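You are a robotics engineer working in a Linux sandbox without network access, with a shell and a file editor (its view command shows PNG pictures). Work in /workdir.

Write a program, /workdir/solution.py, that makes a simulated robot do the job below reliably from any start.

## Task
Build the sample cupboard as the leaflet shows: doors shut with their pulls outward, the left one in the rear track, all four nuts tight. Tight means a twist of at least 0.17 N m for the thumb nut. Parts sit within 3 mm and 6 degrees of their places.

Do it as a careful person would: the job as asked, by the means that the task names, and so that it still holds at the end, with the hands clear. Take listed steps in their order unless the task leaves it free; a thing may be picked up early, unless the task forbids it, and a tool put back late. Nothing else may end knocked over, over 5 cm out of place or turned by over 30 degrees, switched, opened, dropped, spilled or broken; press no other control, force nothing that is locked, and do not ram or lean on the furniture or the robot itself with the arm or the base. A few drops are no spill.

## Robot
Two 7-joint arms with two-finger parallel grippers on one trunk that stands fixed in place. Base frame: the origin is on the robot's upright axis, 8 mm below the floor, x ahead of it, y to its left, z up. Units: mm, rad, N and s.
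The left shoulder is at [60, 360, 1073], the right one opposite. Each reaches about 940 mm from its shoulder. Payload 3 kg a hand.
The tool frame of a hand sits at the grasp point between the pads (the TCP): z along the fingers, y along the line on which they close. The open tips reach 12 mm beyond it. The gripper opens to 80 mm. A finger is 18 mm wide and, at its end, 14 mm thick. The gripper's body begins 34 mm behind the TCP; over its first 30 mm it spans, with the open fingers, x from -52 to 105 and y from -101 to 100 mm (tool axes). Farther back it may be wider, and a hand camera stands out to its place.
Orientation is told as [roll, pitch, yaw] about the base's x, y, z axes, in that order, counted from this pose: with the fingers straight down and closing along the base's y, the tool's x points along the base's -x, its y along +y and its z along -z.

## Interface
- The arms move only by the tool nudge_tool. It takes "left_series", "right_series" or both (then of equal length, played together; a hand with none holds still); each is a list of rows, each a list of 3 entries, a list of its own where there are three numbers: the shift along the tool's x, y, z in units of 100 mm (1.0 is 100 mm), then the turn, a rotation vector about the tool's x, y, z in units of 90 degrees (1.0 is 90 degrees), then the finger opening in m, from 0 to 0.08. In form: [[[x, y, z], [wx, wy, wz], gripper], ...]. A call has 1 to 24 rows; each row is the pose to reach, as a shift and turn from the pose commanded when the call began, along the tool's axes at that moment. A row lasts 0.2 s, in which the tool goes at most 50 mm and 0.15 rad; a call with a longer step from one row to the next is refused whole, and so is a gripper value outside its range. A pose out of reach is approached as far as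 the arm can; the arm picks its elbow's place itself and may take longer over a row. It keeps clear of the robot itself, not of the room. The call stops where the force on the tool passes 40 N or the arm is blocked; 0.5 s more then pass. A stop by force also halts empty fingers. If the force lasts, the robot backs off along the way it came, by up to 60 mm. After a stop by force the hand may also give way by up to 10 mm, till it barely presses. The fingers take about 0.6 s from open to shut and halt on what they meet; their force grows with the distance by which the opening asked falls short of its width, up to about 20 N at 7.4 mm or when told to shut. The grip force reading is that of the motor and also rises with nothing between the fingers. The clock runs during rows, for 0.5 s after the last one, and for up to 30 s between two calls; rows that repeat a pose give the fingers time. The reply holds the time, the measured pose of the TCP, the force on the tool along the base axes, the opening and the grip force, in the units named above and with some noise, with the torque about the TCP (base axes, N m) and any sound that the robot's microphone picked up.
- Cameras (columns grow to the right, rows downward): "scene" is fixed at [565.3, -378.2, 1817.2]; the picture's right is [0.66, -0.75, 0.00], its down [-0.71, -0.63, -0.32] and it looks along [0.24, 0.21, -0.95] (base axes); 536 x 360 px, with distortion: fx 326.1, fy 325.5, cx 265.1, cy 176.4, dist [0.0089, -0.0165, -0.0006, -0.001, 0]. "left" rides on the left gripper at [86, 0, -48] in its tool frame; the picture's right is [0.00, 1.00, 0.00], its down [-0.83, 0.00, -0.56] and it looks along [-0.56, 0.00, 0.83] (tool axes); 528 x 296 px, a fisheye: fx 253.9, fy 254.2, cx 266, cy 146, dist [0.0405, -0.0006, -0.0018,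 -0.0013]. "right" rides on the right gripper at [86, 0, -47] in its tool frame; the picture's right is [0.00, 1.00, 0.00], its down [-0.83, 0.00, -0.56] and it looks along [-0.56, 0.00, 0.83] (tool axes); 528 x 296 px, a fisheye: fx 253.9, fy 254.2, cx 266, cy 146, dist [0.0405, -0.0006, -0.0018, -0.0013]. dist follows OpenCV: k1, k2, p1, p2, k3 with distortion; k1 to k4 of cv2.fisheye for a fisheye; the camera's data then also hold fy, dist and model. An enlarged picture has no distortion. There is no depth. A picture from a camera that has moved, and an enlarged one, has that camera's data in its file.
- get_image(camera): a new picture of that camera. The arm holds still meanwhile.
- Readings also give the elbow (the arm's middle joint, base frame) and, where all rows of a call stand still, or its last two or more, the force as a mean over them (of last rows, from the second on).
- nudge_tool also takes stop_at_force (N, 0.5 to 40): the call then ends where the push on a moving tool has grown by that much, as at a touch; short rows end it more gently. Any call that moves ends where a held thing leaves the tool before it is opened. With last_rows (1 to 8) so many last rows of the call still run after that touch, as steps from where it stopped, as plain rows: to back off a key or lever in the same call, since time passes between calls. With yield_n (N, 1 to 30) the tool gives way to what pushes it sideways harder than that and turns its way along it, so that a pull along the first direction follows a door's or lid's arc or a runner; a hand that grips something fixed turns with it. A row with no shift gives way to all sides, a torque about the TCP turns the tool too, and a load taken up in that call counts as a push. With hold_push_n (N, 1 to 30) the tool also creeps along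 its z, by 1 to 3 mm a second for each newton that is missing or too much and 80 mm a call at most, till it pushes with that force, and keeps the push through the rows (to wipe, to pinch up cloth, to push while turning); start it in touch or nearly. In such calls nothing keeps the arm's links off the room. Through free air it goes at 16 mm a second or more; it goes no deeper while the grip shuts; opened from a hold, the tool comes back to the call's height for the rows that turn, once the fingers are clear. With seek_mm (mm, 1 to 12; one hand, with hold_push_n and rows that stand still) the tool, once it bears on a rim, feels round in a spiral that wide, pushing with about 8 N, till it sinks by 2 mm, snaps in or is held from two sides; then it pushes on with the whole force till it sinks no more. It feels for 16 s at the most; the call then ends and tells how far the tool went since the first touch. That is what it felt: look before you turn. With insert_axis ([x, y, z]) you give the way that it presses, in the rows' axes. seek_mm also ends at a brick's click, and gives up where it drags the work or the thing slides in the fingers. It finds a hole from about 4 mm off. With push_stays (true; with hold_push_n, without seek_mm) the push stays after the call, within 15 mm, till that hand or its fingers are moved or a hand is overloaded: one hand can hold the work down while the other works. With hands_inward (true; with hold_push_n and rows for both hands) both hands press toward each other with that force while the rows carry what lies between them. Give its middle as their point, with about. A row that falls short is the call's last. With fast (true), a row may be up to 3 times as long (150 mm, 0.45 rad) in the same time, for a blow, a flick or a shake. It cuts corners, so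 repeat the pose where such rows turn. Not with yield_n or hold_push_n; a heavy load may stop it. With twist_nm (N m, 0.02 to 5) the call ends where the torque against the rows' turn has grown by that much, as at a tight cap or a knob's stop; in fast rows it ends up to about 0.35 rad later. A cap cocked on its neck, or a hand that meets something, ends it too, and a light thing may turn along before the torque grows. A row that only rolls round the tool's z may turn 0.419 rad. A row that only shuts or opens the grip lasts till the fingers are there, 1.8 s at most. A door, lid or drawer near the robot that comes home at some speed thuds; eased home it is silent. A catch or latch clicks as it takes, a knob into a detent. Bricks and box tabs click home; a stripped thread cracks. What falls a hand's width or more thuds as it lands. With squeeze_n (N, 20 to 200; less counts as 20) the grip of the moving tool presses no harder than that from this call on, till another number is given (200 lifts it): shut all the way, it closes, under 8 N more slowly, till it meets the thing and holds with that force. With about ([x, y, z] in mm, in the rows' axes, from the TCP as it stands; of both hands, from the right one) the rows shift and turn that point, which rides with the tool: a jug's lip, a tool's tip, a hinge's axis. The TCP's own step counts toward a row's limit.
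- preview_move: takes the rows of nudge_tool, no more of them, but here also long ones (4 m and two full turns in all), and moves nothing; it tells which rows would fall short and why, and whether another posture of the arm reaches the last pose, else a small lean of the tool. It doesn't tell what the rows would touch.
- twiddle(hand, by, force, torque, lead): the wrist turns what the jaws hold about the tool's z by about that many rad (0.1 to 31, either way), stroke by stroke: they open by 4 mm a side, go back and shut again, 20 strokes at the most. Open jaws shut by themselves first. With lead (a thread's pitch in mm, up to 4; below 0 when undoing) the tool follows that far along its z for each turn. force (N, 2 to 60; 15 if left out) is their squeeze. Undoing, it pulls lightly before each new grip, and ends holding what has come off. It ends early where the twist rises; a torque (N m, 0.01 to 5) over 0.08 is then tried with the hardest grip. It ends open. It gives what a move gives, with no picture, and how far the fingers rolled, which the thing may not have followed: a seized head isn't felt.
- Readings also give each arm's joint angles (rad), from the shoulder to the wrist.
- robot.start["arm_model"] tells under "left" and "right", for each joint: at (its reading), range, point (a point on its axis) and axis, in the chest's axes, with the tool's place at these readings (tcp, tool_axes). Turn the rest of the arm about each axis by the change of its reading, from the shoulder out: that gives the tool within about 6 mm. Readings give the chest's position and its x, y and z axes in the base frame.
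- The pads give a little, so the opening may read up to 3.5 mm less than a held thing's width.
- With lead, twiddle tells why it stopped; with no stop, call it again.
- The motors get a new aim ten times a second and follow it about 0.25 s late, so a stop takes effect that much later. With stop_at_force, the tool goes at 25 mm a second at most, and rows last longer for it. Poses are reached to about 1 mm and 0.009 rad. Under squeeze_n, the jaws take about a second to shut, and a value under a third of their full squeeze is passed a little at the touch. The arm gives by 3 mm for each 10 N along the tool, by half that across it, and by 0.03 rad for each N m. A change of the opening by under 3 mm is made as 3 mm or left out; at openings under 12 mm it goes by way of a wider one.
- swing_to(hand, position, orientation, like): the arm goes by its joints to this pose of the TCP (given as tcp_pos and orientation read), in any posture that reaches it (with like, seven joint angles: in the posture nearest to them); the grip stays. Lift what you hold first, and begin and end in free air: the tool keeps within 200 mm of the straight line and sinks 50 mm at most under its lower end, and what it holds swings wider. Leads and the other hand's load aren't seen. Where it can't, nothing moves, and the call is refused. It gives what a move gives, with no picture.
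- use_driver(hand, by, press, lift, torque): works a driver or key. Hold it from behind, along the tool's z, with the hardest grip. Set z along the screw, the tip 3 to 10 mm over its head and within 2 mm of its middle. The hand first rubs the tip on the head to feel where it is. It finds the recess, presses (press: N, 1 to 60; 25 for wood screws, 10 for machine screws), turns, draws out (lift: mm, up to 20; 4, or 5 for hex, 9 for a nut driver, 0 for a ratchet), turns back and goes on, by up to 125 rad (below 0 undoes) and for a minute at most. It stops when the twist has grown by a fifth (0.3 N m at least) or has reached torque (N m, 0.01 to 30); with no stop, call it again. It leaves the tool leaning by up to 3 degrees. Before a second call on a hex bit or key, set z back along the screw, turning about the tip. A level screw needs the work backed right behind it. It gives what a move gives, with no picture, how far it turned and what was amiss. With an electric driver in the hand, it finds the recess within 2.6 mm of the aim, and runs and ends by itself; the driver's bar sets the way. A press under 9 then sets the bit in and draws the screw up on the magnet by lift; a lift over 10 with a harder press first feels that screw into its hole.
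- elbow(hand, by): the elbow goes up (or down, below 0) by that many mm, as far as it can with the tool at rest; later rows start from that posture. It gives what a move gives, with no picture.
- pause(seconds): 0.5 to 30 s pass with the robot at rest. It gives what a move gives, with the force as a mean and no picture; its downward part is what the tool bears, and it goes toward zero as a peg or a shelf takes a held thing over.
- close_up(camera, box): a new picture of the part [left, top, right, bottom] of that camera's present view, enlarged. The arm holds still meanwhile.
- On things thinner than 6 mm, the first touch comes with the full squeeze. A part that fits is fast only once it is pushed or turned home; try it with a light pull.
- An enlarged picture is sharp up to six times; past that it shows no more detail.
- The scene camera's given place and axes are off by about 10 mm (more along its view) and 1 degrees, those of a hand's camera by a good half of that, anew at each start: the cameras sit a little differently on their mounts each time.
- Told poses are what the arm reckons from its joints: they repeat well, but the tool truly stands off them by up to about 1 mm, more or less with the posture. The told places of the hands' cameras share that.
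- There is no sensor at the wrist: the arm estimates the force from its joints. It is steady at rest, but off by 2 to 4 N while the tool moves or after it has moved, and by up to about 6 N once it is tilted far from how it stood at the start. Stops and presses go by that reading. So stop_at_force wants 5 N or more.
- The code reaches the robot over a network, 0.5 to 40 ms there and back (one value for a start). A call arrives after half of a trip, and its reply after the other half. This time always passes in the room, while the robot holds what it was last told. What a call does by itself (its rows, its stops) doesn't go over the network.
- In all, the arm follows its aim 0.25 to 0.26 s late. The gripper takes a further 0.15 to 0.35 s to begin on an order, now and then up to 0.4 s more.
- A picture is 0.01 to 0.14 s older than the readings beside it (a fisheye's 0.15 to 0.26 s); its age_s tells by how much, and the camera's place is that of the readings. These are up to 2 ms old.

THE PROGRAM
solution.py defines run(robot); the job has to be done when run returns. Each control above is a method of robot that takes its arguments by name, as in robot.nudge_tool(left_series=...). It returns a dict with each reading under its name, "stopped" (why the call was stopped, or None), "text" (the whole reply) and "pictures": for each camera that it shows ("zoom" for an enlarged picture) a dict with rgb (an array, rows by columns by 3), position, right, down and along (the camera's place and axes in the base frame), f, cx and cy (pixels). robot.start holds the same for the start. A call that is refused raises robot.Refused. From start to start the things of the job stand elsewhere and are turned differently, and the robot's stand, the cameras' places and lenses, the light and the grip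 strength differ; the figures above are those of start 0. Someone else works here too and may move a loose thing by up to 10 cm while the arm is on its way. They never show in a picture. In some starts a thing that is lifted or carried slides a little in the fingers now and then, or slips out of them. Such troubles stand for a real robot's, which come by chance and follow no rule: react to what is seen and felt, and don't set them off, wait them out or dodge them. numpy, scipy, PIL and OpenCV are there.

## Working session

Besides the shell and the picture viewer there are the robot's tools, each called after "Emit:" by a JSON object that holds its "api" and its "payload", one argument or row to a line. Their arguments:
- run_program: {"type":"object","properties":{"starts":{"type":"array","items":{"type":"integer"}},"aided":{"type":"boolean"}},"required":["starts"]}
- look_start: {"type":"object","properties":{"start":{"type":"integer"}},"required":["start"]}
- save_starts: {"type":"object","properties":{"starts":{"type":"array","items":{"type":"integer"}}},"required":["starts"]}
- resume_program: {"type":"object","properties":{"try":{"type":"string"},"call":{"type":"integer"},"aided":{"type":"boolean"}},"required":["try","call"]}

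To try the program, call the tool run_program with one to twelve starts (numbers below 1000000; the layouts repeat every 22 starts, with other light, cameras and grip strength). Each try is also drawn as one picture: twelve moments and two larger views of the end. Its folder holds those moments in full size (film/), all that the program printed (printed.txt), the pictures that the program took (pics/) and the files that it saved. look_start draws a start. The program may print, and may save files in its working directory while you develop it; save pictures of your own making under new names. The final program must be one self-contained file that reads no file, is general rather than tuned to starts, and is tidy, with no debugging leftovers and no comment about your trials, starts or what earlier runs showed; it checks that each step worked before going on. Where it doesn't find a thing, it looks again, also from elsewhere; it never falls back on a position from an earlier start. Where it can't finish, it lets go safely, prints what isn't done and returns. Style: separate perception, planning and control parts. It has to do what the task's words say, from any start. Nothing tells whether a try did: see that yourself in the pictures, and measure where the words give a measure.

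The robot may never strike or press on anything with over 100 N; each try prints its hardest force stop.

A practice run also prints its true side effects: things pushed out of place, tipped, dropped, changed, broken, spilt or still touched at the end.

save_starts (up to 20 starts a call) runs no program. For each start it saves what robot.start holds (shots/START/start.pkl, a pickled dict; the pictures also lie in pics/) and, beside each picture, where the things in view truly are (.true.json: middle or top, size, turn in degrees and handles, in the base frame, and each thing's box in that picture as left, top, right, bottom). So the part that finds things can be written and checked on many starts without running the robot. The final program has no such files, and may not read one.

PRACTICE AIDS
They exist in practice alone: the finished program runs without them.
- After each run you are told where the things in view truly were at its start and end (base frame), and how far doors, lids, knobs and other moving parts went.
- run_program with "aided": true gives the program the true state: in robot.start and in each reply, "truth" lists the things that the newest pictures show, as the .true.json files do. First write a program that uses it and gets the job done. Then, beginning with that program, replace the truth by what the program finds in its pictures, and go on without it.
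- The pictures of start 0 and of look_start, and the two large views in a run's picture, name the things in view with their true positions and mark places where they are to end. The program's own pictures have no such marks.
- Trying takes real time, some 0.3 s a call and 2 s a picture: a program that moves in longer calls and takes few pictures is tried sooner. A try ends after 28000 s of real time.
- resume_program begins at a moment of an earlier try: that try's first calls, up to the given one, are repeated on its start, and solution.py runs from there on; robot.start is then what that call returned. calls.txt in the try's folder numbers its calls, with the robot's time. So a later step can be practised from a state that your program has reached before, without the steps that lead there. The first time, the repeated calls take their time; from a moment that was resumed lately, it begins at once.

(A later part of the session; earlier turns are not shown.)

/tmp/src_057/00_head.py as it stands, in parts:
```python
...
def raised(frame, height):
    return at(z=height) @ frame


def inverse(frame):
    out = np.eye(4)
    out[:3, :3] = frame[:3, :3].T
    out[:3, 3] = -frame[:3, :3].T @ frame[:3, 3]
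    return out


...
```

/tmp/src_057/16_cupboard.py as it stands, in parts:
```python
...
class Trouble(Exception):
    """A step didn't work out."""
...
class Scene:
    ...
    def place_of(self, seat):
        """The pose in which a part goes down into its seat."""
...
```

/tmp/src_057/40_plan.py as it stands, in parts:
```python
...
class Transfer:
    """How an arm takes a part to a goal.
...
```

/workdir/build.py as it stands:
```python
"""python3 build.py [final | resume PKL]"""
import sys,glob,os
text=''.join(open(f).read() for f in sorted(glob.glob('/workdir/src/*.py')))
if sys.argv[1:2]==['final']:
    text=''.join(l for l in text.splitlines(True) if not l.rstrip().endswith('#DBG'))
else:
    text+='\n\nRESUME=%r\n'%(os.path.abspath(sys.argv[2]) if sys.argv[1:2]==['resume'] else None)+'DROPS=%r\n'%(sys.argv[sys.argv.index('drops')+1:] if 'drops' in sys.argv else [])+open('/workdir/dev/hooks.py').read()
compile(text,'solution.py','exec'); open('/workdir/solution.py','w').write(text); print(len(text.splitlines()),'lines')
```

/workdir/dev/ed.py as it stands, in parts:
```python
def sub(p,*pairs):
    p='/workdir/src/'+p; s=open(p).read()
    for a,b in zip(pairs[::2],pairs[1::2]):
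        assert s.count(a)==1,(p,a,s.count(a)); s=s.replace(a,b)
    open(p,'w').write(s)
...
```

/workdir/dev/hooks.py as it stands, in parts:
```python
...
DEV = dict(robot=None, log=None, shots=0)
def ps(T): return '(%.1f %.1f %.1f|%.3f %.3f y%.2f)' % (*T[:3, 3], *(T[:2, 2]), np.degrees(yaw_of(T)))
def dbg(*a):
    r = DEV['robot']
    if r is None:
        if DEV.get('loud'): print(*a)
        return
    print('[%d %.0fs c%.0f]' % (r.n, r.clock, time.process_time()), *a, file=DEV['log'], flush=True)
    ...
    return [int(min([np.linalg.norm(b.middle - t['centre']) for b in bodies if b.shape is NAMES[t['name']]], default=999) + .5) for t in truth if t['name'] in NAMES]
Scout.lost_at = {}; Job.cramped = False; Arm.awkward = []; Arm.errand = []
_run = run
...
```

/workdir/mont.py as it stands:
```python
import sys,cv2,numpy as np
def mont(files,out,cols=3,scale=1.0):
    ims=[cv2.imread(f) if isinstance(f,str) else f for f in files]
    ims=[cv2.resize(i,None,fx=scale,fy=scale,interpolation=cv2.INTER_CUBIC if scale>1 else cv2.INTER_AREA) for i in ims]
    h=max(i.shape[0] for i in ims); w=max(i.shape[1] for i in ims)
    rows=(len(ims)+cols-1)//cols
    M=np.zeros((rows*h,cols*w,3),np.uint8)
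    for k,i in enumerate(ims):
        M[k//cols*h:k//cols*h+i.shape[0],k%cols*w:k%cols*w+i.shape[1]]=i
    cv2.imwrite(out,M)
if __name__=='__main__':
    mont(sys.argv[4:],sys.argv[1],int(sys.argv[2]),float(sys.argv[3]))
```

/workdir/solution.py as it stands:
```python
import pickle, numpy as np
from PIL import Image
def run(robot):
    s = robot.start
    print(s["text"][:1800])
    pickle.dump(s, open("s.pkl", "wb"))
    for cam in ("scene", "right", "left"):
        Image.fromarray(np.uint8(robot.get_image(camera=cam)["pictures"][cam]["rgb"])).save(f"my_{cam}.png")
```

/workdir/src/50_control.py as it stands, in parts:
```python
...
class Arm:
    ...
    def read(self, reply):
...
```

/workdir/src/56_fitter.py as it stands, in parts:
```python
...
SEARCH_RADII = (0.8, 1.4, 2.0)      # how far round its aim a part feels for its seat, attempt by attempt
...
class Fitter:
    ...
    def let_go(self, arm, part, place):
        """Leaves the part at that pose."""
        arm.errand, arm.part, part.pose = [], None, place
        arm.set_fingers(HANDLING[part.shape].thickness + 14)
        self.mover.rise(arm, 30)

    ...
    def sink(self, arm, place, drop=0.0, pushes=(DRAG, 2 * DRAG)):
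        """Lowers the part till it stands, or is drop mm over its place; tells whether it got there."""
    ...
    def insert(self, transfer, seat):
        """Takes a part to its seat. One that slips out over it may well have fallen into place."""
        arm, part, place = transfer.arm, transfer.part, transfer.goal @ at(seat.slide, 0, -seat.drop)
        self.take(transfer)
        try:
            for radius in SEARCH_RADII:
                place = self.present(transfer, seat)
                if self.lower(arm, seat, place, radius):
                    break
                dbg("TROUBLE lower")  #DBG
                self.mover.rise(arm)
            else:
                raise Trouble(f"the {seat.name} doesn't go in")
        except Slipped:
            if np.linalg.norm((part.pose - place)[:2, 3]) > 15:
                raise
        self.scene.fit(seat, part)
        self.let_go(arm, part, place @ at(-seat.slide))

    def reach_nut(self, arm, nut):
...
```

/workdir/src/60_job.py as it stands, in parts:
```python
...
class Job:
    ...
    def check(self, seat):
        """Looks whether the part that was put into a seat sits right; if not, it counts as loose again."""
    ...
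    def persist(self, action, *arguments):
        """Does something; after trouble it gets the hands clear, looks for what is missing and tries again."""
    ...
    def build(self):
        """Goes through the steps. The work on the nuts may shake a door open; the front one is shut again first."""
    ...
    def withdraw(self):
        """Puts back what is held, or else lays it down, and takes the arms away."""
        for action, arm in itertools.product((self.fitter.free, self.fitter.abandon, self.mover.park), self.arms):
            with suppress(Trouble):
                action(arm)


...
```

```bash
cd /workdir; sed -i 's/^Scout.lost_at = {};/Arm.stops = 0; Scout.lost_at = {};/' dev/hooks.py; cp /tmp/job_1156.pkl runs/058_start271/; cat > dev/special.py <<'E'
def special(job):
    L,R=job.arms; sc=job.scene
    for a in job.arms: a.aim=a.tool
    nut=L.part; dbg('state',ps(nut.pose),L.force,L.moment,L.gap)
    sc.fit(NUT_SEATS[0],nut); job.fitter.let_go(L,nut,sc.place_of(NUT_SEATS[0]))
    job.build(); job.withdraw(); print('built')
E
python3 build.py resume runs/058_start271/job_1156.pkl
```

```text
3263 lines
```

Emit:
{"api": "resume_program", "payload": {
  "try": "058_start271",
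  "call": 1156,
  "aided": true
}}

```text
start 271: the program ran to its end; ended at 1717 s after 0 calls; force stops 0; side effects: cab nut1 is still touched; picture: runs/059_start271/film.png
truly, at the start (base frame, mm): cupboard base middle [627.0, 83.0, 827.0], turned -77.0 degrees; corner post middle [585.0, -166.0, 819.0], turned -71.0 degrees; corner post middle [642.0, -146.0, 819.0], turned -71.0 degrees; corner post middle [699.0, -126.0, 819.0], turned -71.0 degrees; corner post middle [755.0, -107.0, 819.0], turned -71.0 degrees; back panel middle [592.0, 455.0, 816.0], turned -62.0 degrees; side panel middle [515.0, 323.0, 816.0], turned -62.0 degrees; sliding door middle [453.0, 451.0, 814.0], turned -62.0 degrees; side panel middle [570.0, 352.0, 816.0], turned -62.0 degrees; sliding door middle [508.0, 480.0, 814.0], turned -62.0 degrees; divider panel middle [442.0, 340.0, 785.0], turned -62.0 degrees; lipped shelf middle [753.0, 129.0, 754.0], turned -80.0 degrees; cupboard top middle [711.0, -289.0, 775.0], turned -173.0 degrees; thumb nut middle [485.0, 212.0, 750.0], turned 128.0 degrees; thumb nut middle [477.0, 150.0, 750.0], turned -124.0 degrees; thumb nut middle [496.0, 92.0, 750.0], turned 72.0 degrees
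truly, at the end (base frame, mm): cupboard base middle [525.0, 55.0, 827.0], turned -77.0 degrees; corner post middle [547.0, 198.0, 823.0], turned 14.0 degrees; corner post middle [610.0, -64.0, 823.0], turned -76.0 degrees; corner post middle [503.0, -90.0, 823.0], turned 14.0 degrees; corner post middle [440.0, 173.0, 823.0], turned 13.0 degrees; back panel middle [579.0, 66.0, 823.0], turned -77.0 degrees; side panel middle [556.0, -71.0, 823.0], turned -167.0 degrees; sliding door middle [479.0, -16.0, 823.0], turned 103.0 degrees; side panel middle [495.0, 180.0, 823.0], turned 13.0 degrees; sliding door middle [464.0, 99.0, 823.0], turned -77.0 degrees; divider panel middle [525.0, 54.0, 792.0], turned -167.0 degrees; lipped shelf middle [526.0, 56.0, 839.0], turned -77.0 degrees; cupboard top middle [525.0, 55.0, 907.0], turned -77.0 degrees; thumb nut middle [440.0, 173.0, 906.0], turned 170.0 degrees; thumb nut middle [547.0, 199.0, 912.0], turned -22.0 degrees; thumb nut middle [503.0, -89.0, 906.0], turned 26.0 degrees
refusal:
           ^^^^^^^^^^^^^^^^^^
AttributeError: 'NoneType' object has no attribute 'Refused'
```

```bash
cd /workdir; cat runs/059_start271/dbg.txt | head -1; sed -i 's/^    L,R=job.arms; sc=job.scene/    L,R=job.arms; sc=job.scene; L.link.robot=DEV["robot"]/' dev/special.py
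```

```text
[1156 0s c1] state (547.4 197.2 905.2|-0.003 -0.000 y-76.76) [-2.5  0.8 12.8] [0.13 0.19 0.36] 23.5
```

Emit:
{"api": "resume_program", "payload": {
  "try": "058_start271",
  "call": 1156,
  "aided": true
}}

```text
start 271: the program ran to its end; ended at 1925 s after 130 calls; force stops 0; side effects: none; picture: runs/060_start271/film.png
truly, at the start (base frame, mm): cupboard base middle [627.0, 83.0, 827.0], turned -77.0 degrees; corner post middle [585.0, -166.0, 819.0], turned -71.0 degrees; corner post middle [642.0, -146.0, 819.0], turned -71.0 degrees; corner post middle [699.0, -126.0, 819.0], turned -71.0 degrees; corner post middle [755.0, -107.0, 819.0], turned -71.0 degrees; back panel middle [592.0, 455.0, 816.0], turned -62.0 degrees; side panel middle [515.0, 323.0, 816.0], turned -62.0 degrees; sliding door middle [453.0, 451.0, 814.0], turned -62.0 degrees; side panel middle [570.0, 352.0, 816.0], turned -62.0 degrees; sliding door middle [508.0, 480.0, 814.0], turned -62.0 degrees; divider panel middle [442.0, 340.0, 785.0], turned -62.0 degrees; lipped shelf middle [753.0, 129.0, 754.0], turned -80.0 degrees; cupboard top middle [711.0, -289.0, 775.0], turned -173.0 degrees; thumb nut middle [485.0, 212.0, 750.0], turned 128.0 degrees; thumb nut middle [477.0, 150.0, 750.0], turned -124.0 degrees; thumb nut middle [496.0, 92.0, 750.0], turned 72.0 degrees
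truly, at the end (base frame, mm): cupboard base middle [526.0, 55.0, 827.0], turned -77.0 degrees; corner post middle [549.0, 198.0, 823.0], turned 13.0 degrees; corner post middle [611.0, -64.0, 823.0], turned -77.0 degrees; corner post middle [504.0, -89.0, 823.0], turned 13.0 degrees; corner post middle [442.0, 174.0, 823.0], turned 13.0 degrees; side panel middle [556.0, -71.0, 823.0], turned -167.0 degrees; sliding door middle [480.0, -16.0, 823.0], turned 103.0 degrees; side panel middle [497.0, 180.0, 823.0], turned 13.0 degrees; sliding door middle [465.0, 99.0, 823.0], turned -77.0 degrees; cupboard top middle [527.0, 55.0, 907.0], turned -77.0 degrees; thumb nut middle [442.0, 174.0, 906.0], turned 170.0 degrees; thumb nut middle [549.0, 199.0, 906.0], turned -38.0 degrees; thumb nut middle [503.0, -89.0, 906.0], turned 26.0 degrees; thumb nut middle [611.0, -64.0, 906.0], turned 24.0 degrees
built
```

```bash
cd /workdir; cat > /tmp/e.py <<'E'
exec(open('/workdir/dev/ed.py').read())
sub('56_fitter.py',
'''        """Takes a part to its seat. One that slips out over it may well have fallen into place."""
''',
'''        """Takes a part to its seat.

        One that slips out over it may well have fallen into place. If the cupboard is missed
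        after a nut was drawn back from its rod, the nut has caught and lifted it.
        """
''',
'''                raise
        self.scene.fit(seat, part)
''',
'''                raise
        except Missing:
            if part.shape is not NUT or radius == SEARCH_RADII[0]:
                raise
            self.sink(arm, place, seat.drop)
        self.scene.fit(seat, part)
''')
E
python3 /tmp/e.py; cat > dev/special.py <<'E'
def special(job):
    L,R=job.arms; sc=job.scene; L.link.robot=DEV["robot"]; F=job.fitter; seat=NUT_SEATS[0]
    for a in job.arms: a.aim=a.tool
    nut=L.part; place=sc.place_of(seat)
    def once(name,value):
        def f(*a): delattr(F,name); return value
        setattr(F,name,f)
    once('take',None); once('present',place); once('lower',False)
    F.insert(Transfer(L,inverse(L.hold),0,nut,goal=raised(place,seat.drop)),seat)
    job.check(seat); print('checked')
E
python3 build.py resume runs/058_start271/job_1156.pkl
```

```text
3271 lines
```

Emit:
{"api": "resume_program", "payload": {
  "try": "058_start271",
  "call": 1156,
  "aided": true
}}

```text
start 271: the program ran to its end; ended at 1738 s after 21 calls; force stops 0; side effects: none; picture: runs/061_start271/film.png
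truly, at the start (base frame, mm): cupboard base middle [627.0, 83.0, 827.0], turned -77.0 degrees; corner post middle [585.0, -166.0, 819.0], turned -71.0 degrees; corner post middle [642.0, -146.0, 819.0], turned -71.0 degrees; corner post middle [699.0, -126.0, 819.0], turned -71.0 degrees; corner post middle [755.0, -107.0, 819.0], turned -71.0 degrees; back panel middle [592.0, 455.0, 816.0], turned -62.0 degrees; side panel middle [515.0, 323.0, 816.0], turned -62.0 degrees; sliding door middle [453.0, 451.0, 814.0], turned -62.0 degrees; side panel middle [570.0, 352.0, 816.0], turned -62.0 degrees; sliding door middle [508.0, 480.0, 814.0], turned -62.0 degrees; divider panel middle [442.0, 340.0, 785.0], turned -62.0 degrees; lipped shelf middle [753.0, 129.0, 754.0], turned -80.0 degrees; cupboard top middle [711.0, -289.0, 775.0], turned -173.0 degrees; thumb nut middle [485.0, 212.0, 750.0], turned 128.0 degrees; thumb nut middle [477.0, 150.0, 750.0], turned -124.0 degrees; thumb nut middle [496.0, 92.0, 750.0], turned 72.0 degrees
truly, at the end (base frame, mm): cupboard base middle [526.0, 58.0, 827.0], turned -77.0 degrees; corner post middle [548.0, 201.0, 823.0], turned 14.0 degrees; corner post middle [611.0, -61.0, 823.0], turned -76.0 degrees; corner post middle [504.0, -87.0, 823.0], turned 14.0 degrees; corner post middle [441.0, 176.0, 823.0], turned 13.0 degrees; back panel middle [580.0, 69.0, 823.0], turned -77.0 degrees; side panel middle [557.0, -68.0, 823.0], turned -167.0 degrees; sliding door middle [480.0, -13.0, 823.0], turned 103.0 degrees; side panel middle [496.0, 183.0, 823.0], turned 13.0 degrees; sliding door middle [465.0, 102.0, 823.0], turned -77.0 degrees; cupboard top middle [527.0, 57.0, 907.0], turned -76.0 degrees; thumb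 nut middle [441.0, 176.0, 906.0], turned 170.0 degrees; thumb nut middle [548.0, 202.0, 912.0], turned -30.0 degrees; thumb nut middle [504.0, -87.0, 906.0], turned 26.0 degrees; thumb nut middle [611.0, -61.0, 906.0], turned 24.0 degrees; panel rack middle [511.0, 411.0, 757.0], turned -62.0 degrees
checked
```

```bash
cd /workdir; W=130 dev/d 061_start271; cat > dev/special.py <<'E'
def special(job):
    L,R=job.arms; sc=job.scene; L.link.robot=DEV["robot"]
    for a in job.arms: a.aim=a.tool
    first=[1]
    def act():
        if first: raise Trouble(str(first.pop()))
    try: job.persist(act)
    except Trouble as t: print(t)
    job.withdraw(); print('over')
E
```

```text
1156 TROUBLE lower
1161 station right 60 1.2 8
1166 station right 135 1.1 7
1170 tracked 0.34 [0.79 0.77 0.31 0.3 0.07 14.49]
1171 sunk 2.7 [0.1 5. -0.3] [0.11 -0.39 0.38]
1172 sunk 2.7 [0.8 5.2 4.3] [0.23 -0.17 0.36]
1177 tracked 0.74 [-2.36 3.24 0.71 0.26 -0.53 6.]
1177 inspected 0.74 [-0.3 -0.27 5.95 -2.24 2.78 -0.]
1177 end
```

Emit:
{"api": "resume_program", "payload": {
  "try": "058_start271",
  "call": 1156,
  "aided": true
}}

```text
start 271: the program ran to its end; ended at 1779 s after 39 calls; force stops 1, the hardest at 109 N; side effects: none; picture: runs/062_start271/film.png
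truly, at the start (base frame, mm): cupboard base middle [627.0, 83.0, 827.0], turned -77.0 degrees; corner post middle [585.0, -166.0, 819.0], turned -71.0 degrees; corner post middle [642.0, -146.0, 819.0], turned -71.0 degrees; corner post middle [699.0, -126.0, 819.0], turned -71.0 degrees; corner post middle [755.0, -107.0, 819.0], turned -71.0 degrees; back panel middle [592.0, 455.0, 816.0], turned -62.0 degrees; side panel middle [515.0, 323.0, 816.0], turned -62.0 degrees; sliding door middle [453.0, 451.0, 814.0], turned -62.0 degrees; side panel middle [570.0, 352.0, 816.0], turned -62.0 degrees; sliding door middle [508.0, 480.0, 814.0], turned -62.0 degrees; divider panel middle [442.0, 340.0, 785.0], turned -62.0 degrees; lipped shelf middle [753.0, 129.0, 754.0], turned -80.0 degrees; cupboard top middle [711.0, -289.0, 775.0], turned -173.0 degrees; thumb nut middle [485.0, 212.0, 750.0], turned 128.0 degrees; thumb nut middle [477.0, 150.0, 750.0], turned -124.0 degrees; thumb nut middle [496.0, 92.0, 750.0], turned 72.0 degrees
truly, at the end (base frame, mm): cupboard base middle [571.0, 138.0, 840.0], turned -91.0 degrees; corner post middle [627.0, 272.0, 850.0], turned 0.0 degrees; corner post middle [624.0, 3.0, 823.0], turned -90.0 degrees; corner post middle [514.0, 4.0, 823.0], turned 0.0 degrees; corner post middle [517.0, 273.0, 850.0], turned -1.0 degrees; back panel middle [625.0, 137.0, 836.0], turned -91.0 degrees; side panel middle [570.0, 9.0, 824.0], turned 179.0 degrees; sliding door middle [509.0, 81.0, 831.0], turned 90.0 degrees; side panel middle [572.0, 266.0, 849.0], turned -1.0 degrees; sliding door middle [522.0, 195.0, 842.0], turned -91.0 degrees; cupboard top middle [571.0, 130.0, 920.0], turned -90.0 degrees; thumb nut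 middle [517.0, 265.0, 932.0], turned 156.0 degrees; thumb nut middle [705.0, 392.0, 754.0], turned 48.0 degrees; thumb nut middle [514.0, -4.0, 906.0], turned 12.0 degrees; thumb nut middle [624.0, -5.0, 906.0], turned 10.0 degrees
over
```

```bash
cd /workdir; W=130 dev/d 062_start271; rm dev/special.py; python3 build.py final; awk 'length>120' solution.py; grep -n "dbg\|keep(\|truth\|open(\|pickle" solution.py; python3 - <<'E'
import re,ast
s=open('/workdir/solution.py').read()
t=ast.parse(s)
names=[n.name for n in ast.walk(t) if isinstance(n,(ast.FunctionDef,ast.ClassDef))]+[x.id for n in t.body if isinstance(n,ast.Assign) for tg in n.targets for x in ast.walk(tg) if isinstance(x,ast.Name)]
print([n for n in names if len(re.findall(r'\b'+n+r'\b',s))<2])
E
cp solution.py /tmp/final_063.py; rm -rf /tmp/src_063; cp -r src /tmp/src_063; diff /tmp/final_058.py solution.py; grep -n "def corners" -A3 solution.py
```

```text
1156 TROUBLE 1 act
1165 TROUBLE the left arm was stopped on its way free>set_down>go_over>go><genexpr>>try_to_go>travel
1170 TROUBLE the left arm was stopped on its way free>set_down>go_over>go><genexpr>>try_to_go>travel
1173 TROUBLE the base may have been dragged along free
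1185 station left 150 2.8 23
1187 candidate base (577.4 134.5 742.3|0.000 -0.000 y-90.28) 0.58
1187 candidate base (567.0 129.0 742.2|0.000 0.000 y-89.36) 0.54
1187 candidate base (414.0 -129.0 742.2|0.000 0.000 y15.32) 0.37
1187 found in group base (524.6 53.2 742.0|0.000 0.000 y-76.76) (577.4 134.5 742.3|0.000 -0.000 y-90.28)
1195 end
3107 lines
['__len__']
2186a2187
> WARY = {"stop_at_force": 18.0}                              # how an arm travels after it was stopped on its way
2246a2248
>         self.stops = 0          # how often in a row it was stopped on its way
2330c2332,2333
<             if not self.follow(batch):
---
>             self.stops = 0 if self.follow(batch, **(WARY if self.stops else {})) else self.stops + 1
>             if self.stops:
2751a2755,2760
>     def abandon(self, arm):
>         """Lowers what the hand holds till it bears on something, and lets go of it there."""
>         if part := arm.part:
>             arm.move(raised(arm.aim, self.scene.table - part.corners[:, 2].min()), 3, stop_at_force=DRAG)
>             self.let_go(arm, part, part.pose)
> 
2753a2763,2765
>         if arm.part and arm.stops > 1:
>             self.abandon(arm)
>             raise Missing(self.scene.base, "may have been dragged along")
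2827c2839,2842
<         """Takes the held part down into its seat; tells whether it got there."""
---
>         """Takes the held part down into its seat; tells whether it can be let go.
> 
>         A nut that sticks on its rod is left to settle there, as pulling it off would lift the cupboard.
>         """
2832c2847
<         if not (self.enter(arm, place, seat.depth, radius) and self.sink(arm, place, seat.drop)):
---
>         if not (self.enter(arm, place, seat.depth, radius) and (self.sink(arm, place, seat.drop) or part.shape is NUT)):
2840c2855,2859
<         """Takes a part to its seat. One that slips out over it may well have fallen into place."""
---
>         """Takes a part to its seat.
> 
>         One that slips out over it may well have fallen into place. If the cupboard is missed
>         after a nut was drawn back from its rod, the nut has caught and lifted it.
>         """
2853a2873,2876
>         except Missing:
>             if part.shape is not NUT or radius == SEARCH_RADII[0]:
>                 raise
>             self.sink(arm, place, seat.drop)
3066,3067c3089,3090
<         """Puts back what is held and takes the arms away."""
<         for action, arm in itertools.product((self.fitter.free, self.mover.park), self.arms):
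---
>         """Puts back what is held, or else lays it down, and takes the arms away."""
>         for action, arm in itertools.product((self.fitter.free, self.fitter.abandon, self.mover.park), self.arms):
267:    def corners(self):
268-        return apply(self.pose, self.shape.corners)
269-
270-    def spans(self, point):
```

Emit:
{"api": "run_program", "payload": {
  "starts": [296,297,298,299,300,301,302,303,304,305,306,307]
}}

```text
start 296: the program ran to its end; ended at 1815 s after 1227 calls; force stops 0; side effects: none; picture: runs/063_start296/film.png
truly, at the start (base frame, mm): cupboard base middle [660.0, 159.0, 833.0], turned -81.0 degrees; corner post middle [681.0, -71.0, 826.0], turned -76.0 degrees; corner post middle [739.0, -56.0, 826.0], turned -76.0 degrees; corner post middle [797.0, -42.0, 826.0], turned -76.0 degrees; corner post middle [855.0, -27.0, 826.0], turned -76.0 degrees; back panel middle [735.0, 506.0, 822.0], turned -74.0 degrees; side panel middle [632.0, 392.0, 822.0], turned -74.0 degrees; sliding door middle [598.0, 530.0, 821.0], turned -74.0 degrees; side panel middle [692.0, 410.0, 822.0], turned -74.0 degrees; sliding door middle [658.0, 548.0, 821.0], turned -74.0 degrees; divider panel middle [565.0, 424.0, 792.0], turned -74.0 degrees; lipped shelf middle [802.0, 153.0, 761.0], turned -76.0 degrees; cupboard top middle [760.0, -257.0, 782.0], turned -161.0 degrees; thumb nut middle [465.0, 333.0, 757.0], turned -164.0 degrees; thumb nut middle [523.0, 104.0, 757.0], turned 81.0 degrees; thumb nut middle [564.0, 50.0, 757.0], turned -92.0 degrees
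truly, at the end (base frame, mm): cupboard base middle [549.0, 117.0, 833.0], turned -77.0 degrees; corner post middle [571.0, 261.0, 830.0], turned 14.0 degrees; corner post middle [464.0, 235.0, 830.0], turned 13.0 degrees; corner post middle [633.0, -2.0, 830.0], turned 14.0 degrees; corner post middle [526.0, -27.0, 830.0], turned 11.0 degrees; back panel middle [603.0, 130.0, 829.0], turned -77.0 degrees; side panel middle [519.0, 242.0, 829.0], turned 14.0 degrees; sliding door middle [488.0, 161.0, 830.0], turned -77.0 degrees; side panel middle [579.0, -9.0, 829.0], turned -167.0 degrees; sliding door middle [502.0, 47.0, 830.0], turned 103.0 degrees; divider panel middle [548.0, 116.0, 799.0], turned -167.0 degrees; lipped shelf middle [548.0, 117.0, 845.0], turned -77.0 degrees; cupboard top middle [550.0, 117.0, 914.0], turned -77.0 degrees; thumb nut middle [572.0, 261.0, 913.0], turned 49.0 degrees; thumb nut middle [633.0, -2.0, 913.0], turned 41.0 degrees; thumb nut middle [464.0, 236.0, 913.0], turned -2.0 degrees
The cupboard is built.

start 297: the program ran to its end; ended at 1973 s after 1278 calls; force stops 0; side effects: none; picture: runs/063_start297/film.png
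truly, at the start (base frame, mm): cupboard base middle [655.0, 216.0, 831.0], turned -76.0 degrees; corner post middle [651.0, 6.0, 823.0], turned -77.0 degrees; corner post middle [710.0, 19.0, 823.0], turned -77.0 degrees; corner post middle [768.0, 33.0, 823.0], turned -77.0 degrees; corner post middle [827.0, 46.0, 823.0], turned -77.0 degrees; back panel middle [685.0, 636.0, 820.0], turned -69.0 degrees; side panel middle [592.0, 514.0, 820.0], turned -69.0 degrees; sliding door middle [547.0, 649.0, 818.0], turned -69.0 degrees; side panel middle [650.0, 537.0, 820.0], turned -69.0 degrees; sliding door middle [605.0, 671.0, 818.0], turned -69.0 degrees; divider panel middle [522.0, 541.0, 789.0], turned -69.0 degrees; lipped shelf middle [849.0, 270.0, 758.0], turned -73.0 degrees; cupboard top middle [838.0, -119.0, 779.0], turned -157.0 degrees; thumb nut middle [589.0, 426.0, 754.0], turned -103.0 degrees; thumb nut middle [497.0, 280.0, 754.0], turned -37.0 degrees; thumb nut middle [539.0, 145.0, 754.0], turned 23.0 degrees
truly, at the end (base frame, mm): cupboard base middle [559.0, 214.0, 831.0], turned -72.0 degrees; corner post middle [653.0, 103.0, 827.0], turned -72.0 degrees; corner post middle [569.0, 360.0, 827.0], turned -163.0 degrees; corner post middle [465.0, 325.0, 827.0], turned 18.0 degrees; corner post middle [549.0, 68.0, 827.0], turned 18.0 degrees; back panel middle [611.0, 231.0, 827.0], turned -72.0 degrees; side panel middle [519.0, 337.0, 827.0], turned 18.0 degrees; sliding door middle [495.0, 254.0, 827.0], turned -72.0 degrees; side panel middle [599.0, 91.0, 827.0], turned -162.0 degrees; sliding door middle [519.0, 141.0, 827.0], turned 108.0 degrees; divider panel middle [559.0, 214.0, 796.0], turned -162.0 degrees; lipped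 shelf middle [559.0, 214.0, 843.0], turned -72.0 degrees; cupboard top middle [559.0, 214.0, 911.0], turned -72.0 degrees; thumb nut middle [653.0, 103.0, 910.0], turned -158.0 degrees; thumb nut middle [465.0, 325.0, 910.0], turned 4.0 degrees; thumb nut middle [570.0, 360.0, 910.0], turned 56.0 degrees
The cupboard is built.

start 298: the program ran to its end; ended at 2081 s after 1322 calls; force stops 0; side effects: none; picture: runs/063_start298/film.png
truly, at the start (base frame, mm): cupboard base middle [721.0, -90.0, 815.0], turned -100.0 degrees; corner post middle [598.0, -340.0, 807.0], turned -88.0 degrees; corner post middle [658.0, -337.0, 807.0], turned -88.0 degrees; corner post middle [718.0, -335.0, 807.0], turned -88.0 degrees; corner post middle [778.0, -332.0, 807.0], turned -88.0 degrees; back panel middle [848.0, 212.0, 804.0], turned -106.0 degrees; side panel middle [701.0, 172.0, 804.0], turned -106.0 degrees; sliding door middle [747.0, 306.0, 802.0], turned -106.0 degrees; side panel middle [761.0, 154.0, 804.0], turned -106.0 degrees; sliding door middle [806.0, 289.0, 802.0], turned -106.0 degrees; divider panel middle [661.0, 236.0, 773.0], turned -106.0 degrees; lipped shelf middle [864.0, -71.0, 742.0], turned -102.0 degrees; cupboard top middle [663.0, -515.0, 763.0], turned 162.0 degrees; thumb nut middle [625.0, 34.0, 738.0], turned -117.0 degrees; thumb nut middle [591.0, -27.0, 738.0], turned 56.0 degrees; thumb nut middle [606.0, -84.0, 738.0], turned 177.0 degrees
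truly, at the end (base frame, mm): cupboard base middle [614.0, -47.0, 815.0], turned -106.0 degrees; corner post middle [631.0, -192.0, 811.0], turned -16.0 degrees; corner post middle [525.0, -163.0, 811.0], turned -16.0 degrees; corner post middle [703.0, 68.0, 811.0], turned 74.0 degrees; corner post middle [597.0, 97.0, 811.0], turned -106.0 degrees; back panel middle [667.0, -62.0, 811.0], turned -105.0 degrees; side panel middle [580.0, -172.0, 811.0], turned 165.0 degrees; sliding door middle [582.0, 21.0, 811.0], turned -106.0 degrees; side panel middle [649.0, 77.0, 811.0], turned -16.0 degrees; sliding door middle [540.0, -85.0, 811.0], turned 74.0 degrees; divider panel middle [613.0, -47.0, 780.0], turned 164.0 degrees; lipped shelf middle [613.0, -48.0, 827.0], turned -106.0 degrees; cupboard top middle [615.0, -48.0, 895.0], turned -106.0 degrees; thumb nut middle [598.0, 98.0, 894.0], turned -11.0 degrees; thumb nut middle [525.0, -162.0, 894.0], turned 66.0 degrees; thumb nut middle [631.0, -192.0, 894.0], turned -1.0 degrees
The cupboard is built.

start 299: the program ran to its end; ended at 2328 s after 1562 calls; force stops 0; side effects: none; picture: runs/063_start299/film.png
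truly, at the start (base frame, mm): cupboard base middle [620.0, -87.0, 820.0], turned -88.0 degrees; corner post middle [534.0, -288.0, 812.0], turned -86.0 degrees; corner post middle [594.0, -284.0, 812.0], turned -86.0 degrees; corner post middle [654.0, -279.0, 812.0], turned -86.0 degrees; corner post middle [714.0, -275.0, 812.0], turned -86.0 degrees; back panel middle [706.0, 223.0, 809.0], turned -95.0 degrees; side panel middle [570.0, 155.0, 809.0], turned -95.0 degrees; sliding door middle [588.0, 296.0, 807.0], turned -95.0 degrees; side panel middle [632.0, 149.0, 809.0], turned -95.0 degrees; sliding door middle [649.0, 290.0, 807.0], turned -95.0 degrees; divider panel middle [518.0, 209.0, 778.0], turned -95.0 degrees; lipped shelf middle [747.0, -70.0, 747.0], turned -88.0 degrees; cupboard top middle [646.0, -480.0, 768.0], turned 165.0 degrees; thumb nut middle [464.0, -8.0, 743.0], turned 180.0 degrees; thumb nut middle [472.0, -56.0, 743.0], turned -6.0 degrees; thumb nut middle [462.0, -109.0, 743.0], turned 26.0 degrees
truly, at the end (base frame, mm): cupboard base middle [514.0, -70.0, 820.0], turned -97.0 degrees; corner post middle [554.0, -211.0, 816.0], turned -96.0 degrees; corner post middle [585.0, 58.0, 816.0], turned -7.0 degrees; corner post middle [475.0, 71.0, 816.0], turned -7.0 degrees; corner post middle [444.0, -198.0, 816.0], turned -7.0 degrees; back panel middle [569.0, -77.0, 816.0], turned -97.0 degrees; side panel middle [529.0, 58.0, 816.0], turned -7.0 degrees; sliding door middle [447.0, -120.0, 816.0], turned 83.0 degrees; side panel middle [500.0, -198.0, 816.0], turned 173.0 degrees; sliding door middle [472.0, -7.0, 816.0], turned -97.0 degrees; divider panel middle [514.0, -69.0, 785.0], turned 174.0 degrees;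 lipped shelf middle [515.0, -70.0, 832.0], turned -96.0 degrees; cupboard top middle [516.0, -70.0, 900.0], turned -97.0 degrees; thumb nut middle [553.0, -210.0, 899.0], turned 2.0 degrees; thumb nut middle [585.0, 58.0, 899.0], turned 134.0 degrees; thumb nut middle [444.0, -198.0, 899.0], turned 9.0 degrees
The cupboard is built.

start 300: the program ran to its end; ended at 2076 s after 1357 calls; force stops 0; side effects: none; picture: runs/063_start300/film.png
truly, at the start (base frame, mm): cupboard base middle [525.0, 20.0, 817.0], turned -82.0 degrees; corner post middle [464.0, -191.0, 809.0], turned -89.0 degrees; corner post middle [524.0, -189.0, 809.0], turned -89.0 degrees; corner post middle [584.0, -188.0, 809.0], turned -89.0 degrees; corner post middle [644.0, -186.0, 809.0], turned -89.0 degrees; back panel middle [577.0, 361.0, 806.0], turned -89.0 degrees; side panel middle [448.0, 279.0, 806.0], turned -89.0 degrees; sliding door middle [452.0, 421.0, 804.0], turned -89.0 degrees; side panel middle [510.0, 280.0, 806.0], turned -89.0 degrees; sliding door middle [514.0, 422.0, 804.0], turned -89.0 degrees; divider panel middle [392.0, 329.0, 775.0], turned -89.0 degrees; lipped shelf middle [669.0, 22.0, 744.0], turned -79.0 degrees; cupboard top middle [716.0, -347.0, 765.0], turned -151.0 degrees; thumb nut middle [372.0, 53.0, 740.0], turned 132.0 degrees; thumb nut middle [386.0, -23.0, 740.0], turned 88.0 degrees; thumb nut middle [386.0, -77.0, 740.0], turned -102.0 degrees
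truly, at the end (base frame, mm): cupboard base middle [427.0, 22.0, 817.0], turned -81.0 degrees; corner post middle [394.0, -121.0, 813.0], turned -81.0 degrees; corner post middle [503.0, -103.0, 813.0], turned -81.0 degrees; corner post middle [352.0, 147.0, 813.0], turned 9.0 degrees; corner post middle [460.0, 163.0, 813.0], turned 10.0 degrees; back panel middle [482.0, 30.0, 813.0], turned -81.0 degrees; side panel middle [407.0, 149.0, 813.0], turned 9.0 degrees; sliding door middle [377.0, -45.0, 813.0], turned 99.0 degrees; side panel middle [448.0, -106.0, 813.0], turned -171.0 degrees; sliding door middle [370.0, 70.0, 813.0], turned -81.0 degrees; divider panel middle [426.0, 21.0, 782.0], turned -171.0 degrees; lipped shelf middle [428.0, 23.0, 829.0], turned -81.0 degrees; cupboard top middle [428.0, 22.0, 897.0], turned -81.0 degrees; thumb nut middle [503.0, -103.0, 896.0], turned 39.0 degrees; thumb nut middle [460.0, 164.0, 896.0], turned 74.0 degrees; thumb nut middle [395.0, -120.0, 896.0], turned -64.0 degrees
The cupboard is built.

start 301: the program ran to its end; ended at 2112 s after 1428 calls; force stops 0; side effects: none; picture: runs/063_start301/film.png
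truly, at the start (base frame, mm): cupboard base middle [635.0, -122.0, 819.0], turned -96.0 degrees; corner post middle [468.0, -351.0, 811.0], turned -102.0 degrees; corner post middle [527.0, -364.0, 811.0], turned -102.0 degrees; corner post middle [586.0, -376.0, 811.0], turned -102.0 degrees; corner post middle [645.0, -388.0, 811.0], turned -102.0 degrees; back panel middle [747.0, 180.0, 808.0], turned -118.0 degrees; side panel middle [595.0, 171.0, 808.0], turned -118.0 degrees; sliding door middle [667.0, 293.0, 806.0], turned -118.0 degrees; side panel middle [650.0, 142.0, 808.0], turned -118.0 degrees; sliding door middle [722.0, 264.0, 806.0], turned -118.0 degrees; divider panel middle [569.0, 241.0, 777.0], turned -118.0 degrees; lipped shelf middle [762.0, -146.0, 746.0], turned -96.0 degrees; cupboard top middle [596.0, -509.0, 767.0], turned 174.0 degrees; thumb nut middle [531.0, -13.0, 742.0], turned -62.0 degrees; thumb nut middle [470.0, -117.0, 742.0], turned 158.0 degrees; thumb nut middle [441.0, -184.0, 742.0], turned -65.0 degrees
truly, at the end (base frame, mm): cupboard base middle [514.0, -65.0, 819.0], turned -96.0 degrees; corner post middle [554.0, -205.0, 815.0], turned -7.0 degrees; corner post middle [583.0, 63.0, 815.0], turned -96.0 degrees; corner post middle [473.0, 75.0, 815.0], turned -6.0 degrees; corner post middle [444.0, -193.0, 815.0], turned -6.0 degrees; back panel middle [569.0, -71.0, 815.0], turned -96.0 degrees; side panel middle [500.0, -193.0, 815.0], turned 174.0 degrees; sliding door middle [447.0, -116.0, 815.0], turned 84.0 degrees; side panel middle [528.0, 63.0, 815.0], turned -6.0 degrees; sliding door middle [471.0, -3.0, 815.0], turned -96.0 degrees; divider panel middle [513.0, -65.0, 784.0], turned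 174.0 degrees; lipped shelf middle [513.0, -66.0, 831.0], turned -96.0 degrees; cupboard top middle [514.0, -65.0, 899.0], turned -96.0 degrees; thumb nut middle [554.0, -206.0, 898.0], turned -8.0 degrees; thumb nut middle [474.0, 75.0, 898.0], turned 137.0 degrees; thumb nut middle [583.0, 63.0, 898.0], turned 1.0 degrees
The cupboard is built.

start 302: the program ran to its end; ended at 1836 s after 1226 calls; force stops 0; side effects: none; picture: runs/063_start302/film.png
truly, at the start (base frame, mm): cupboard base middle [665.0, -192.0, 818.0], turned -100.0 degrees; corner post middle [560.0, -439.0, 810.0], turned -95.0 degrees; corner post middle [619.0, -445.0, 810.0], turned -95.0 degrees; corner post middle [679.0, -450.0, 810.0], turned -95.0 degrees; corner post middle [739.0, -456.0, 810.0], turned -95.0 degrees; back panel middle [873.0, 81.0, 807.0], turned -112.0 degrees; side panel middle [723.0, 55.0, 807.0], turned -112.0 degrees; sliding door middle [781.0, 184.0, 805.0], turned -112.0 degrees; side panel middle [781.0, 32.0, 807.0], turned -112.0 degrees; sliding door middle [839.0, 161.0, 805.0], turned -112.0 degrees; divider panel middle [690.0, 122.0, 776.0], turned -112.0 degrees; lipped shelf middle [798.0, -278.0, 745.0], turned 81.0 degrees; cupboard top middle [594.0, -617.0, 766.0], turned -175.0 degrees; thumb nut middle [580.0, 0.0, 741.0], turned -65.0 degrees; thumb nut middle [552.0, -132.0, 741.0], turned -149.0 degrees; thumb nut middle [527.0, -206.0, 741.0], turned -115.0 degrees
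truly, at the end (base frame, mm): cupboard base middle [573.0, -149.0, 818.0], turned -104.0 degrees; corner post middle [659.0, -31.0, 814.0], turned -13.0 degrees; corner post middle [487.0, -267.0, 814.0], turned -13.0 degrees; corner post middle [594.0, -294.0, 814.0], turned -16.0 degrees; corner post middle [552.0, -4.0, 814.0], turned -15.0 degrees; back panel middle [627.0, -162.0, 814.0], turned -104.0 degrees; side panel middle [542.0, -274.0, 814.0], turned 166.0 degrees; sliding door middle [539.0, -81.0, 814.0], turned -104.0 degrees; side panel middle [604.0, -24.0, 814.0], turned -14.0 degrees; sliding door middle [500.0, -190.0, 814.0], turned 76.0 degrees; divider panel middle [572.0, -149.0, 783.0], turned 166.0 degrees; lipped shelf middle [573.0, -149.0, 830.0], turned 76.0 degrees; cupboard top middle [573.0, -149.0, 898.0], turned -104.0 degrees; thumb nut middle [659.0, -31.0, 897.0], turned -93.0 degrees; thumb nut middle [487.0, -267.0, 897.0], turned -38.0 degrees; thumb nut middle [593.0, -293.0, 897.0], turned 29.0 degrees
The cupboard is built.

start 303: the program ran to its end; ended at 1921 s after 1306 calls; force stops 0; side effects: none; picture: runs/063_start303/film.png
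truly, at the start (base frame, mm): cupboard base middle [552.0, 71.0, 821.0], turned -76.0 degrees; corner post middle [462.0, -159.0, 813.0], turned -75.0 degrees; corner post middle [520.0, -143.0, 813.0], turned -75.0 degrees; corner post middle [578.0, -127.0, 813.0], turned -75.0 degrees; corner post middle [636.0, -111.0, 813.0], turned -75.0 degrees; back panel middle [567.0, 432.0, 810.0], turned -86.0 degrees; side panel middle [443.0, 344.0, 810.0], turned -86.0 degrees; sliding door middle [440.0, 486.0, 808.0], turned -86.0 degrees; side panel middle [504.0, 348.0, 810.0], turned -86.0 degrees; sliding door middle [502.0, 490.0, 808.0], turned -86.0 degrees; divider panel middle [384.0, 391.0, 779.0], turned -86.0 degrees; lipped shelf middle [726.0, 96.0, 748.0], turned -73.0 degrees; cupboard top middle [654.0, -243.0, 769.0], turned -159.0 degrees; thumb nut middle [426.0, 60.0, 744.0], turned -142.0 degrees; thumb nut middle [387.0, 128.0, 744.0], turned 11.0 degrees; thumb nut middle [430.0, 0.0, 744.0], turned 95.0 degrees
truly, at the end (base frame, mm): cupboard base middle [480.0, 59.0, 821.0], turned -76.0 degrees; corner post middle [566.0, -59.0, 817.0], turned -76.0 degrees; corner post middle [502.0, 203.0, 817.0], turned 15.0 degrees; corner post middle [459.0, -86.0, 817.0], turned -75.0 degrees; corner post middle [395.0, 176.0, 817.0], turned 13.0 degrees; back panel middle [534.0, 72.0, 817.0], turned -76.0 degrees; side panel middle [450.0, 183.0, 817.0], turned 14.0 degrees; sliding door middle [435.0, -11.0, 817.0], turned 104.0 degrees; side panel middle [512.0, -66.0, 817.0], turned -166.0 degrees; sliding door middle [419.0, 103.0, 817.0], turned -76.0 degrees; divider panel middle [480.0, 59.0, 786.0], turned -166.0 degrees; lipped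 shelf middle [481.0, 58.0, 833.0], turned -77.0 degrees; cupboard top middle [480.0, 59.0, 901.0], turned -76.0 degrees; thumb nut middle [394.0, 176.0, 900.0], turned 167.0 degrees; thumb nut middle [501.0, 203.0, 900.0], turned 1.0 degrees; thumb nut middle [459.0, -86.0, 900.0], turned -46.0 degrees
The cupboard is built.

start 304: the program ran to its end; ended at 1952 s after 1316 calls; force stops 0; side effects: none; picture: runs/063_start304/film.png
truly, at the start (base frame, mm): cupboard base middle [738.0, 64.0, 823.0], turned -86.0 degrees; corner post middle [692.0, -136.0, 816.0], turned -85.0 degrees; corner post middle [751.0, -131.0, 816.0], turned -85.0 degrees; corner post middle [811.0, -126.0, 816.0], turned -85.0 degrees; corner post middle [871.0, -120.0, 816.0], turned -85.0 degrees; back panel middle [831.0, 437.0, 813.0], turned -78.0 degrees; side panel middle [721.0, 332.0, 813.0], turned -78.0 degrees; sliding door middle [697.0, 472.0, 811.0], turned -78.0 degrees; side panel middle [782.0, 345.0, 813.0], turned -78.0 degrees; sliding door middle [758.0, 485.0, 811.0], turned -78.0 degrees; divider panel middle [656.0, 369.0, 782.0], turned -78.0 degrees; lipped shelf middle [877.0, 65.0, 751.0], turned -84.0 degrees; cupboard top middle [738.0, -307.0, 772.0], turned 179.0 degrees; thumb nut middle [594.0, 66.0, 747.0], turned 92.0 degrees; thumb nut middle [576.0, -37.0, 747.0], turned -79.0 degrees; thumb nut middle [631.0, -68.0, 747.0], turned -75.0 degrees
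truly, at the end (base frame, mm): cupboard base middle [611.0, 57.0, 823.0], turned -86.0 degrees; corner post middle [676.0, -74.0, 820.0], turned -85.0 degrees; corner post middle [546.0, 187.0, 820.0], turned 5.0 degrees; corner post middle [655.0, 196.0, 820.0], turned -85.0 degrees; corner post middle [566.0, -82.0, 820.0], turned 5.0 degrees; back panel middle [666.0, 62.0, 820.0], turned -86.0 degrees; side panel middle [621.0, -72.0, 820.0], turned -175.0 degrees; sliding door middle [557.0, 111.0, 820.0], turned -86.0 degrees; side panel middle [601.0, 186.0, 820.0], turned 4.0 degrees; sliding door middle [554.0, -5.0, 820.0], turned 94.0 degrees; divider panel middle [610.0, 56.0, 789.0], turned -175.0 degrees; lipped shelf middle [612.0, 56.0, 836.0], turned -86.0 degrees; cupboard top middle [611.0, 57.0, 904.0], turned -85.0 degrees; thumb nut middle [655.0, 196.0, 903.0], turned 124.0 degrees; thumb nut middle [566.0, -82.0, 903.0], turned 41.0 degrees; thumb nut middle [545.0, 187.0, 903.0], turned 34.0 degrees
The cupboard is built.

start 305: the program ran to its end; ended at 1843 s after 1253 calls; force stops 0; side effects: none; picture: runs/063_start305/film.png
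truly, at the start (base frame, mm): cupboard base middle [622.0, 19.0, 830.0], turned -92.0 degrees; corner post middle [515.0, -237.0, 822.0], turned -89.0 degrees; corner post middle [575.0, -236.0, 822.0], turned -89.0 degrees; corner post middle [635.0, -235.0, 822.0], turned -89.0 degrees; corner post middle [695.0, -233.0, 822.0], turned -89.0 degrees; back panel middle [667.0, 332.0, 819.0], turned -98.0 degrees; side panel middle [527.0, 270.0, 819.0], turned -98.0 degrees; sliding door middle [553.0, 410.0, 817.0], turned -98.0 degrees; side panel middle [588.0, 262.0, 819.0], turned -98.0 degrees; sliding door middle [614.0, 402.0, 817.0], turned -98.0 degrees; divider panel middle [478.0, 328.0, 788.0], turned -98.0 degrees; lipped shelf middle [768.0, 25.0, 757.0], turned -87.0 degrees; cupboard top middle [726.0, -401.0, 778.0], turned 179.0 degrees; thumb nut middle [475.0, 127.0, 753.0], turned 38.0 degrees; thumb nut middle [478.0, 16.0, 753.0], turned -128.0 degrees; thumb nut middle [475.0, -56.0, 753.0], turned 145.0 degrees
truly, at the end (base frame, mm): cupboard base middle [520.0, 11.0, 830.0], turned -92.0 degrees; corner post middle [460.0, -123.0, 826.0], turned -2.0 degrees; corner post middle [570.0, -127.0, 826.0], turned -92.0 degrees; corner post middle [580.0, 143.0, 826.0], turned -1.0 degrees; corner post middle [470.0, 147.0, 826.0], turned -2.0 degrees; back panel middle [576.0, 8.0, 826.0], turned -92.0 degrees; side panel middle [525.0, 139.0, 826.0], turned -2.0 degrees; sliding door middle [457.0, -46.0, 826.0], turned 88.0 degrees; side panel middle [515.0, -119.0, 826.0], turned 178.0 degrees; sliding door middle [473.0, 69.0, 826.0], turned -92.0 degrees; divider panel middle [520.0, 10.0, 795.0], turned 178.0 degrees; lipped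 shelf middle [521.0, 11.0, 842.0], turned -92.0 degrees; cupboard top middle [520.0, 10.0, 910.0], turned -92.0 degrees; thumb nut middle [580.0, 144.0, 909.0], turned 150.0 degrees; thumb nut middle [470.0, 147.0, 909.0], turned 124.0 degrees; thumb nut middle [460.0, -122.0, 909.0], turned -147.0 degrees
The cupboard is built.

start 306: the program ran to its end; ended at 1909 s after 1274 calls; force stops 0; side effects: none; picture: runs/063_start306/film.png
truly, at the start (base frame, mm): cupboard base middle [691.0, 77.0, 822.0], turned -88.0 degrees; corner post middle [632.0, -149.0, 814.0], turned -89.0 degrees; corner post middle [692.0, -149.0, 814.0], turned -89.0 degrees; corner post middle [752.0, -148.0, 814.0], turned -89.0 degrees; corner post middle [812.0, -147.0, 814.0], turned -89.0 degrees; back panel middle [789.0, 378.0, 811.0], turned -96.0 degrees; side panel middle [652.0, 312.0, 811.0], turned -96.0 degrees; sliding door middle [673.0, 453.0, 809.0], turned -96.0 degrees; side panel middle [713.0, 306.0, 811.0], turned -96.0 degrees; sliding door middle [734.0, 446.0, 809.0], turned -96.0 degrees; divider panel middle [601.0, 368.0, 780.0], turned -96.0 degrees; lipped shelf middle [827.0, 80.0, 749.0], turned -91.0 degrees; cupboard top middle [716.0, -319.0, 770.0], turned 154.0 degrees; thumb nut middle [572.0, 185.0, 745.0], turned -89.0 degrees; thumb nut middle [579.0, 79.0, 745.0], turned -76.0 degrees; thumb nut middle [571.0, -43.0, 745.0], turned -1.0 degrees
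truly, at the end (base frame, mm): cupboard base middle [576.0, 80.0, 822.0], turned -88.0 degrees; corner post middle [515.0, 213.0, 818.0], turned -87.0 degrees; corner post middle [625.0, 217.0, 818.0], turned 1.0 degrees; corner post middle [637.0, -53.0, 818.0], turned 3.0 degrees; corner post middle [527.0, -57.0, 818.0], turned -178.0 degrees; back panel middle [631.0, 81.0, 818.0], turned -87.0 degrees; side panel middle [582.0, -49.0, 818.0], turned -178.0 degrees; sliding door middle [525.0, 135.0, 818.0], turned -88.0 degrees; side panel middle [570.0, 209.0, 818.0], turned 2.0 degrees; sliding door middle [518.0, 20.0, 818.0], turned 92.0 degrees; divider panel middle [576.0, 80.0, 787.0], turned -177.0 degrees; lipped shelf middle [576.0, 80.0, 834.0], turned -87.0 degrees; cupboard top middle [576.0, 80.0, 902.0], turned -87.0 degrees; thumb nut middle [637.0, -53.0, 901.0], turned -56.0 degrees; thumb nut middle [625.0, 217.0, 901.0], turned 133.0 degrees; thumb nut middle [515.0, 213.0, 901.0], turned 75.0 degrees
The cupboard is built.

start 307: the program ran to its end; ended at 1953 s after 1306 calls; force stops 0; side effects: none; picture: runs/063_start307/film.png
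truly, at the start (base frame, mm): cupboard base middle [637.0, 64.0, 830.0], turned -86.0 degrees; corner post middle [541.0, -141.0, 823.0], turned -94.0 degrees; corner post middle [601.0, -146.0, 823.0], turned -94.0 degrees; corner post middle [661.0, -150.0, 823.0], turned -94.0 degrees; corner post middle [721.0, -155.0, 823.0], turned -94.0 degrees; back panel middle [762.0, 442.0, 819.0], turned -85.0 degrees; side panel middle [640.0, 350.0, 819.0], turned -85.0 degrees; sliding door middle [633.0, 492.0, 818.0], turned -85.0 degrees; side panel middle [702.0, 356.0, 819.0], turned -85.0 degrees; sliding door middle [695.0, 498.0, 818.0], turned -85.0 degrees; divider panel middle [580.0, 395.0, 789.0], turned -85.0 degrees; lipped shelf middle [775.0, 167.0, 758.0], turned -88.0 degrees; cupboard top middle [728.0, -321.0, 779.0], turned -169.0 degrees; thumb nut middle [459.0, 218.0, 754.0], turned -168.0 degrees; thumb nut middle [504.0, 159.0, 754.0], turned -43.0 degrees; thumb nut middle [526.0, 4.0, 754.0], turned 24.0 degrees
truly, at the end (base frame, mm): cupboard base middle [516.0, 75.0, 830.0], turned -86.0 degrees; corner post middle [452.0, 206.0, 827.0], turned 2.0 degrees; corner post middle [469.0, -63.0, 827.0], turned -86.0 degrees; corner post middle [562.0, 213.0, 827.0], turned 4.0 degrees; corner post middle [579.0, -56.0, 827.0], turned -86.0 degrees; back panel middle [570.0, 79.0, 826.0], turned -86.0 degrees; side panel middle [523.0, -54.0, 826.0], turned -176.0 degrees; sliding door middle [464.0, 129.0, 827.0], turned -86.0 degrees; side panel middle [508.0, 204.0, 826.0], turned 4.0 degrees; sliding door middle [459.0, 14.0, 827.0], turned 93.0 degrees; divider panel middle [514.0, 75.0, 796.0], turned -176.0 degrees; lipped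 shelf middle [516.0, 73.0, 842.0], turned -86.0 degrees; cupboard top middle [515.0, 75.0, 911.0], turned -86.0 degrees; thumb nut middle [453.0, 207.0, 910.0], turned -97.0 degrees; thumb nut middle [469.0, -63.0, 910.0], turned -54.0 degrees; thumb nut middle [579.0, -56.0, 910.0], turned -71.0 degrees
The cupboard is built.
```

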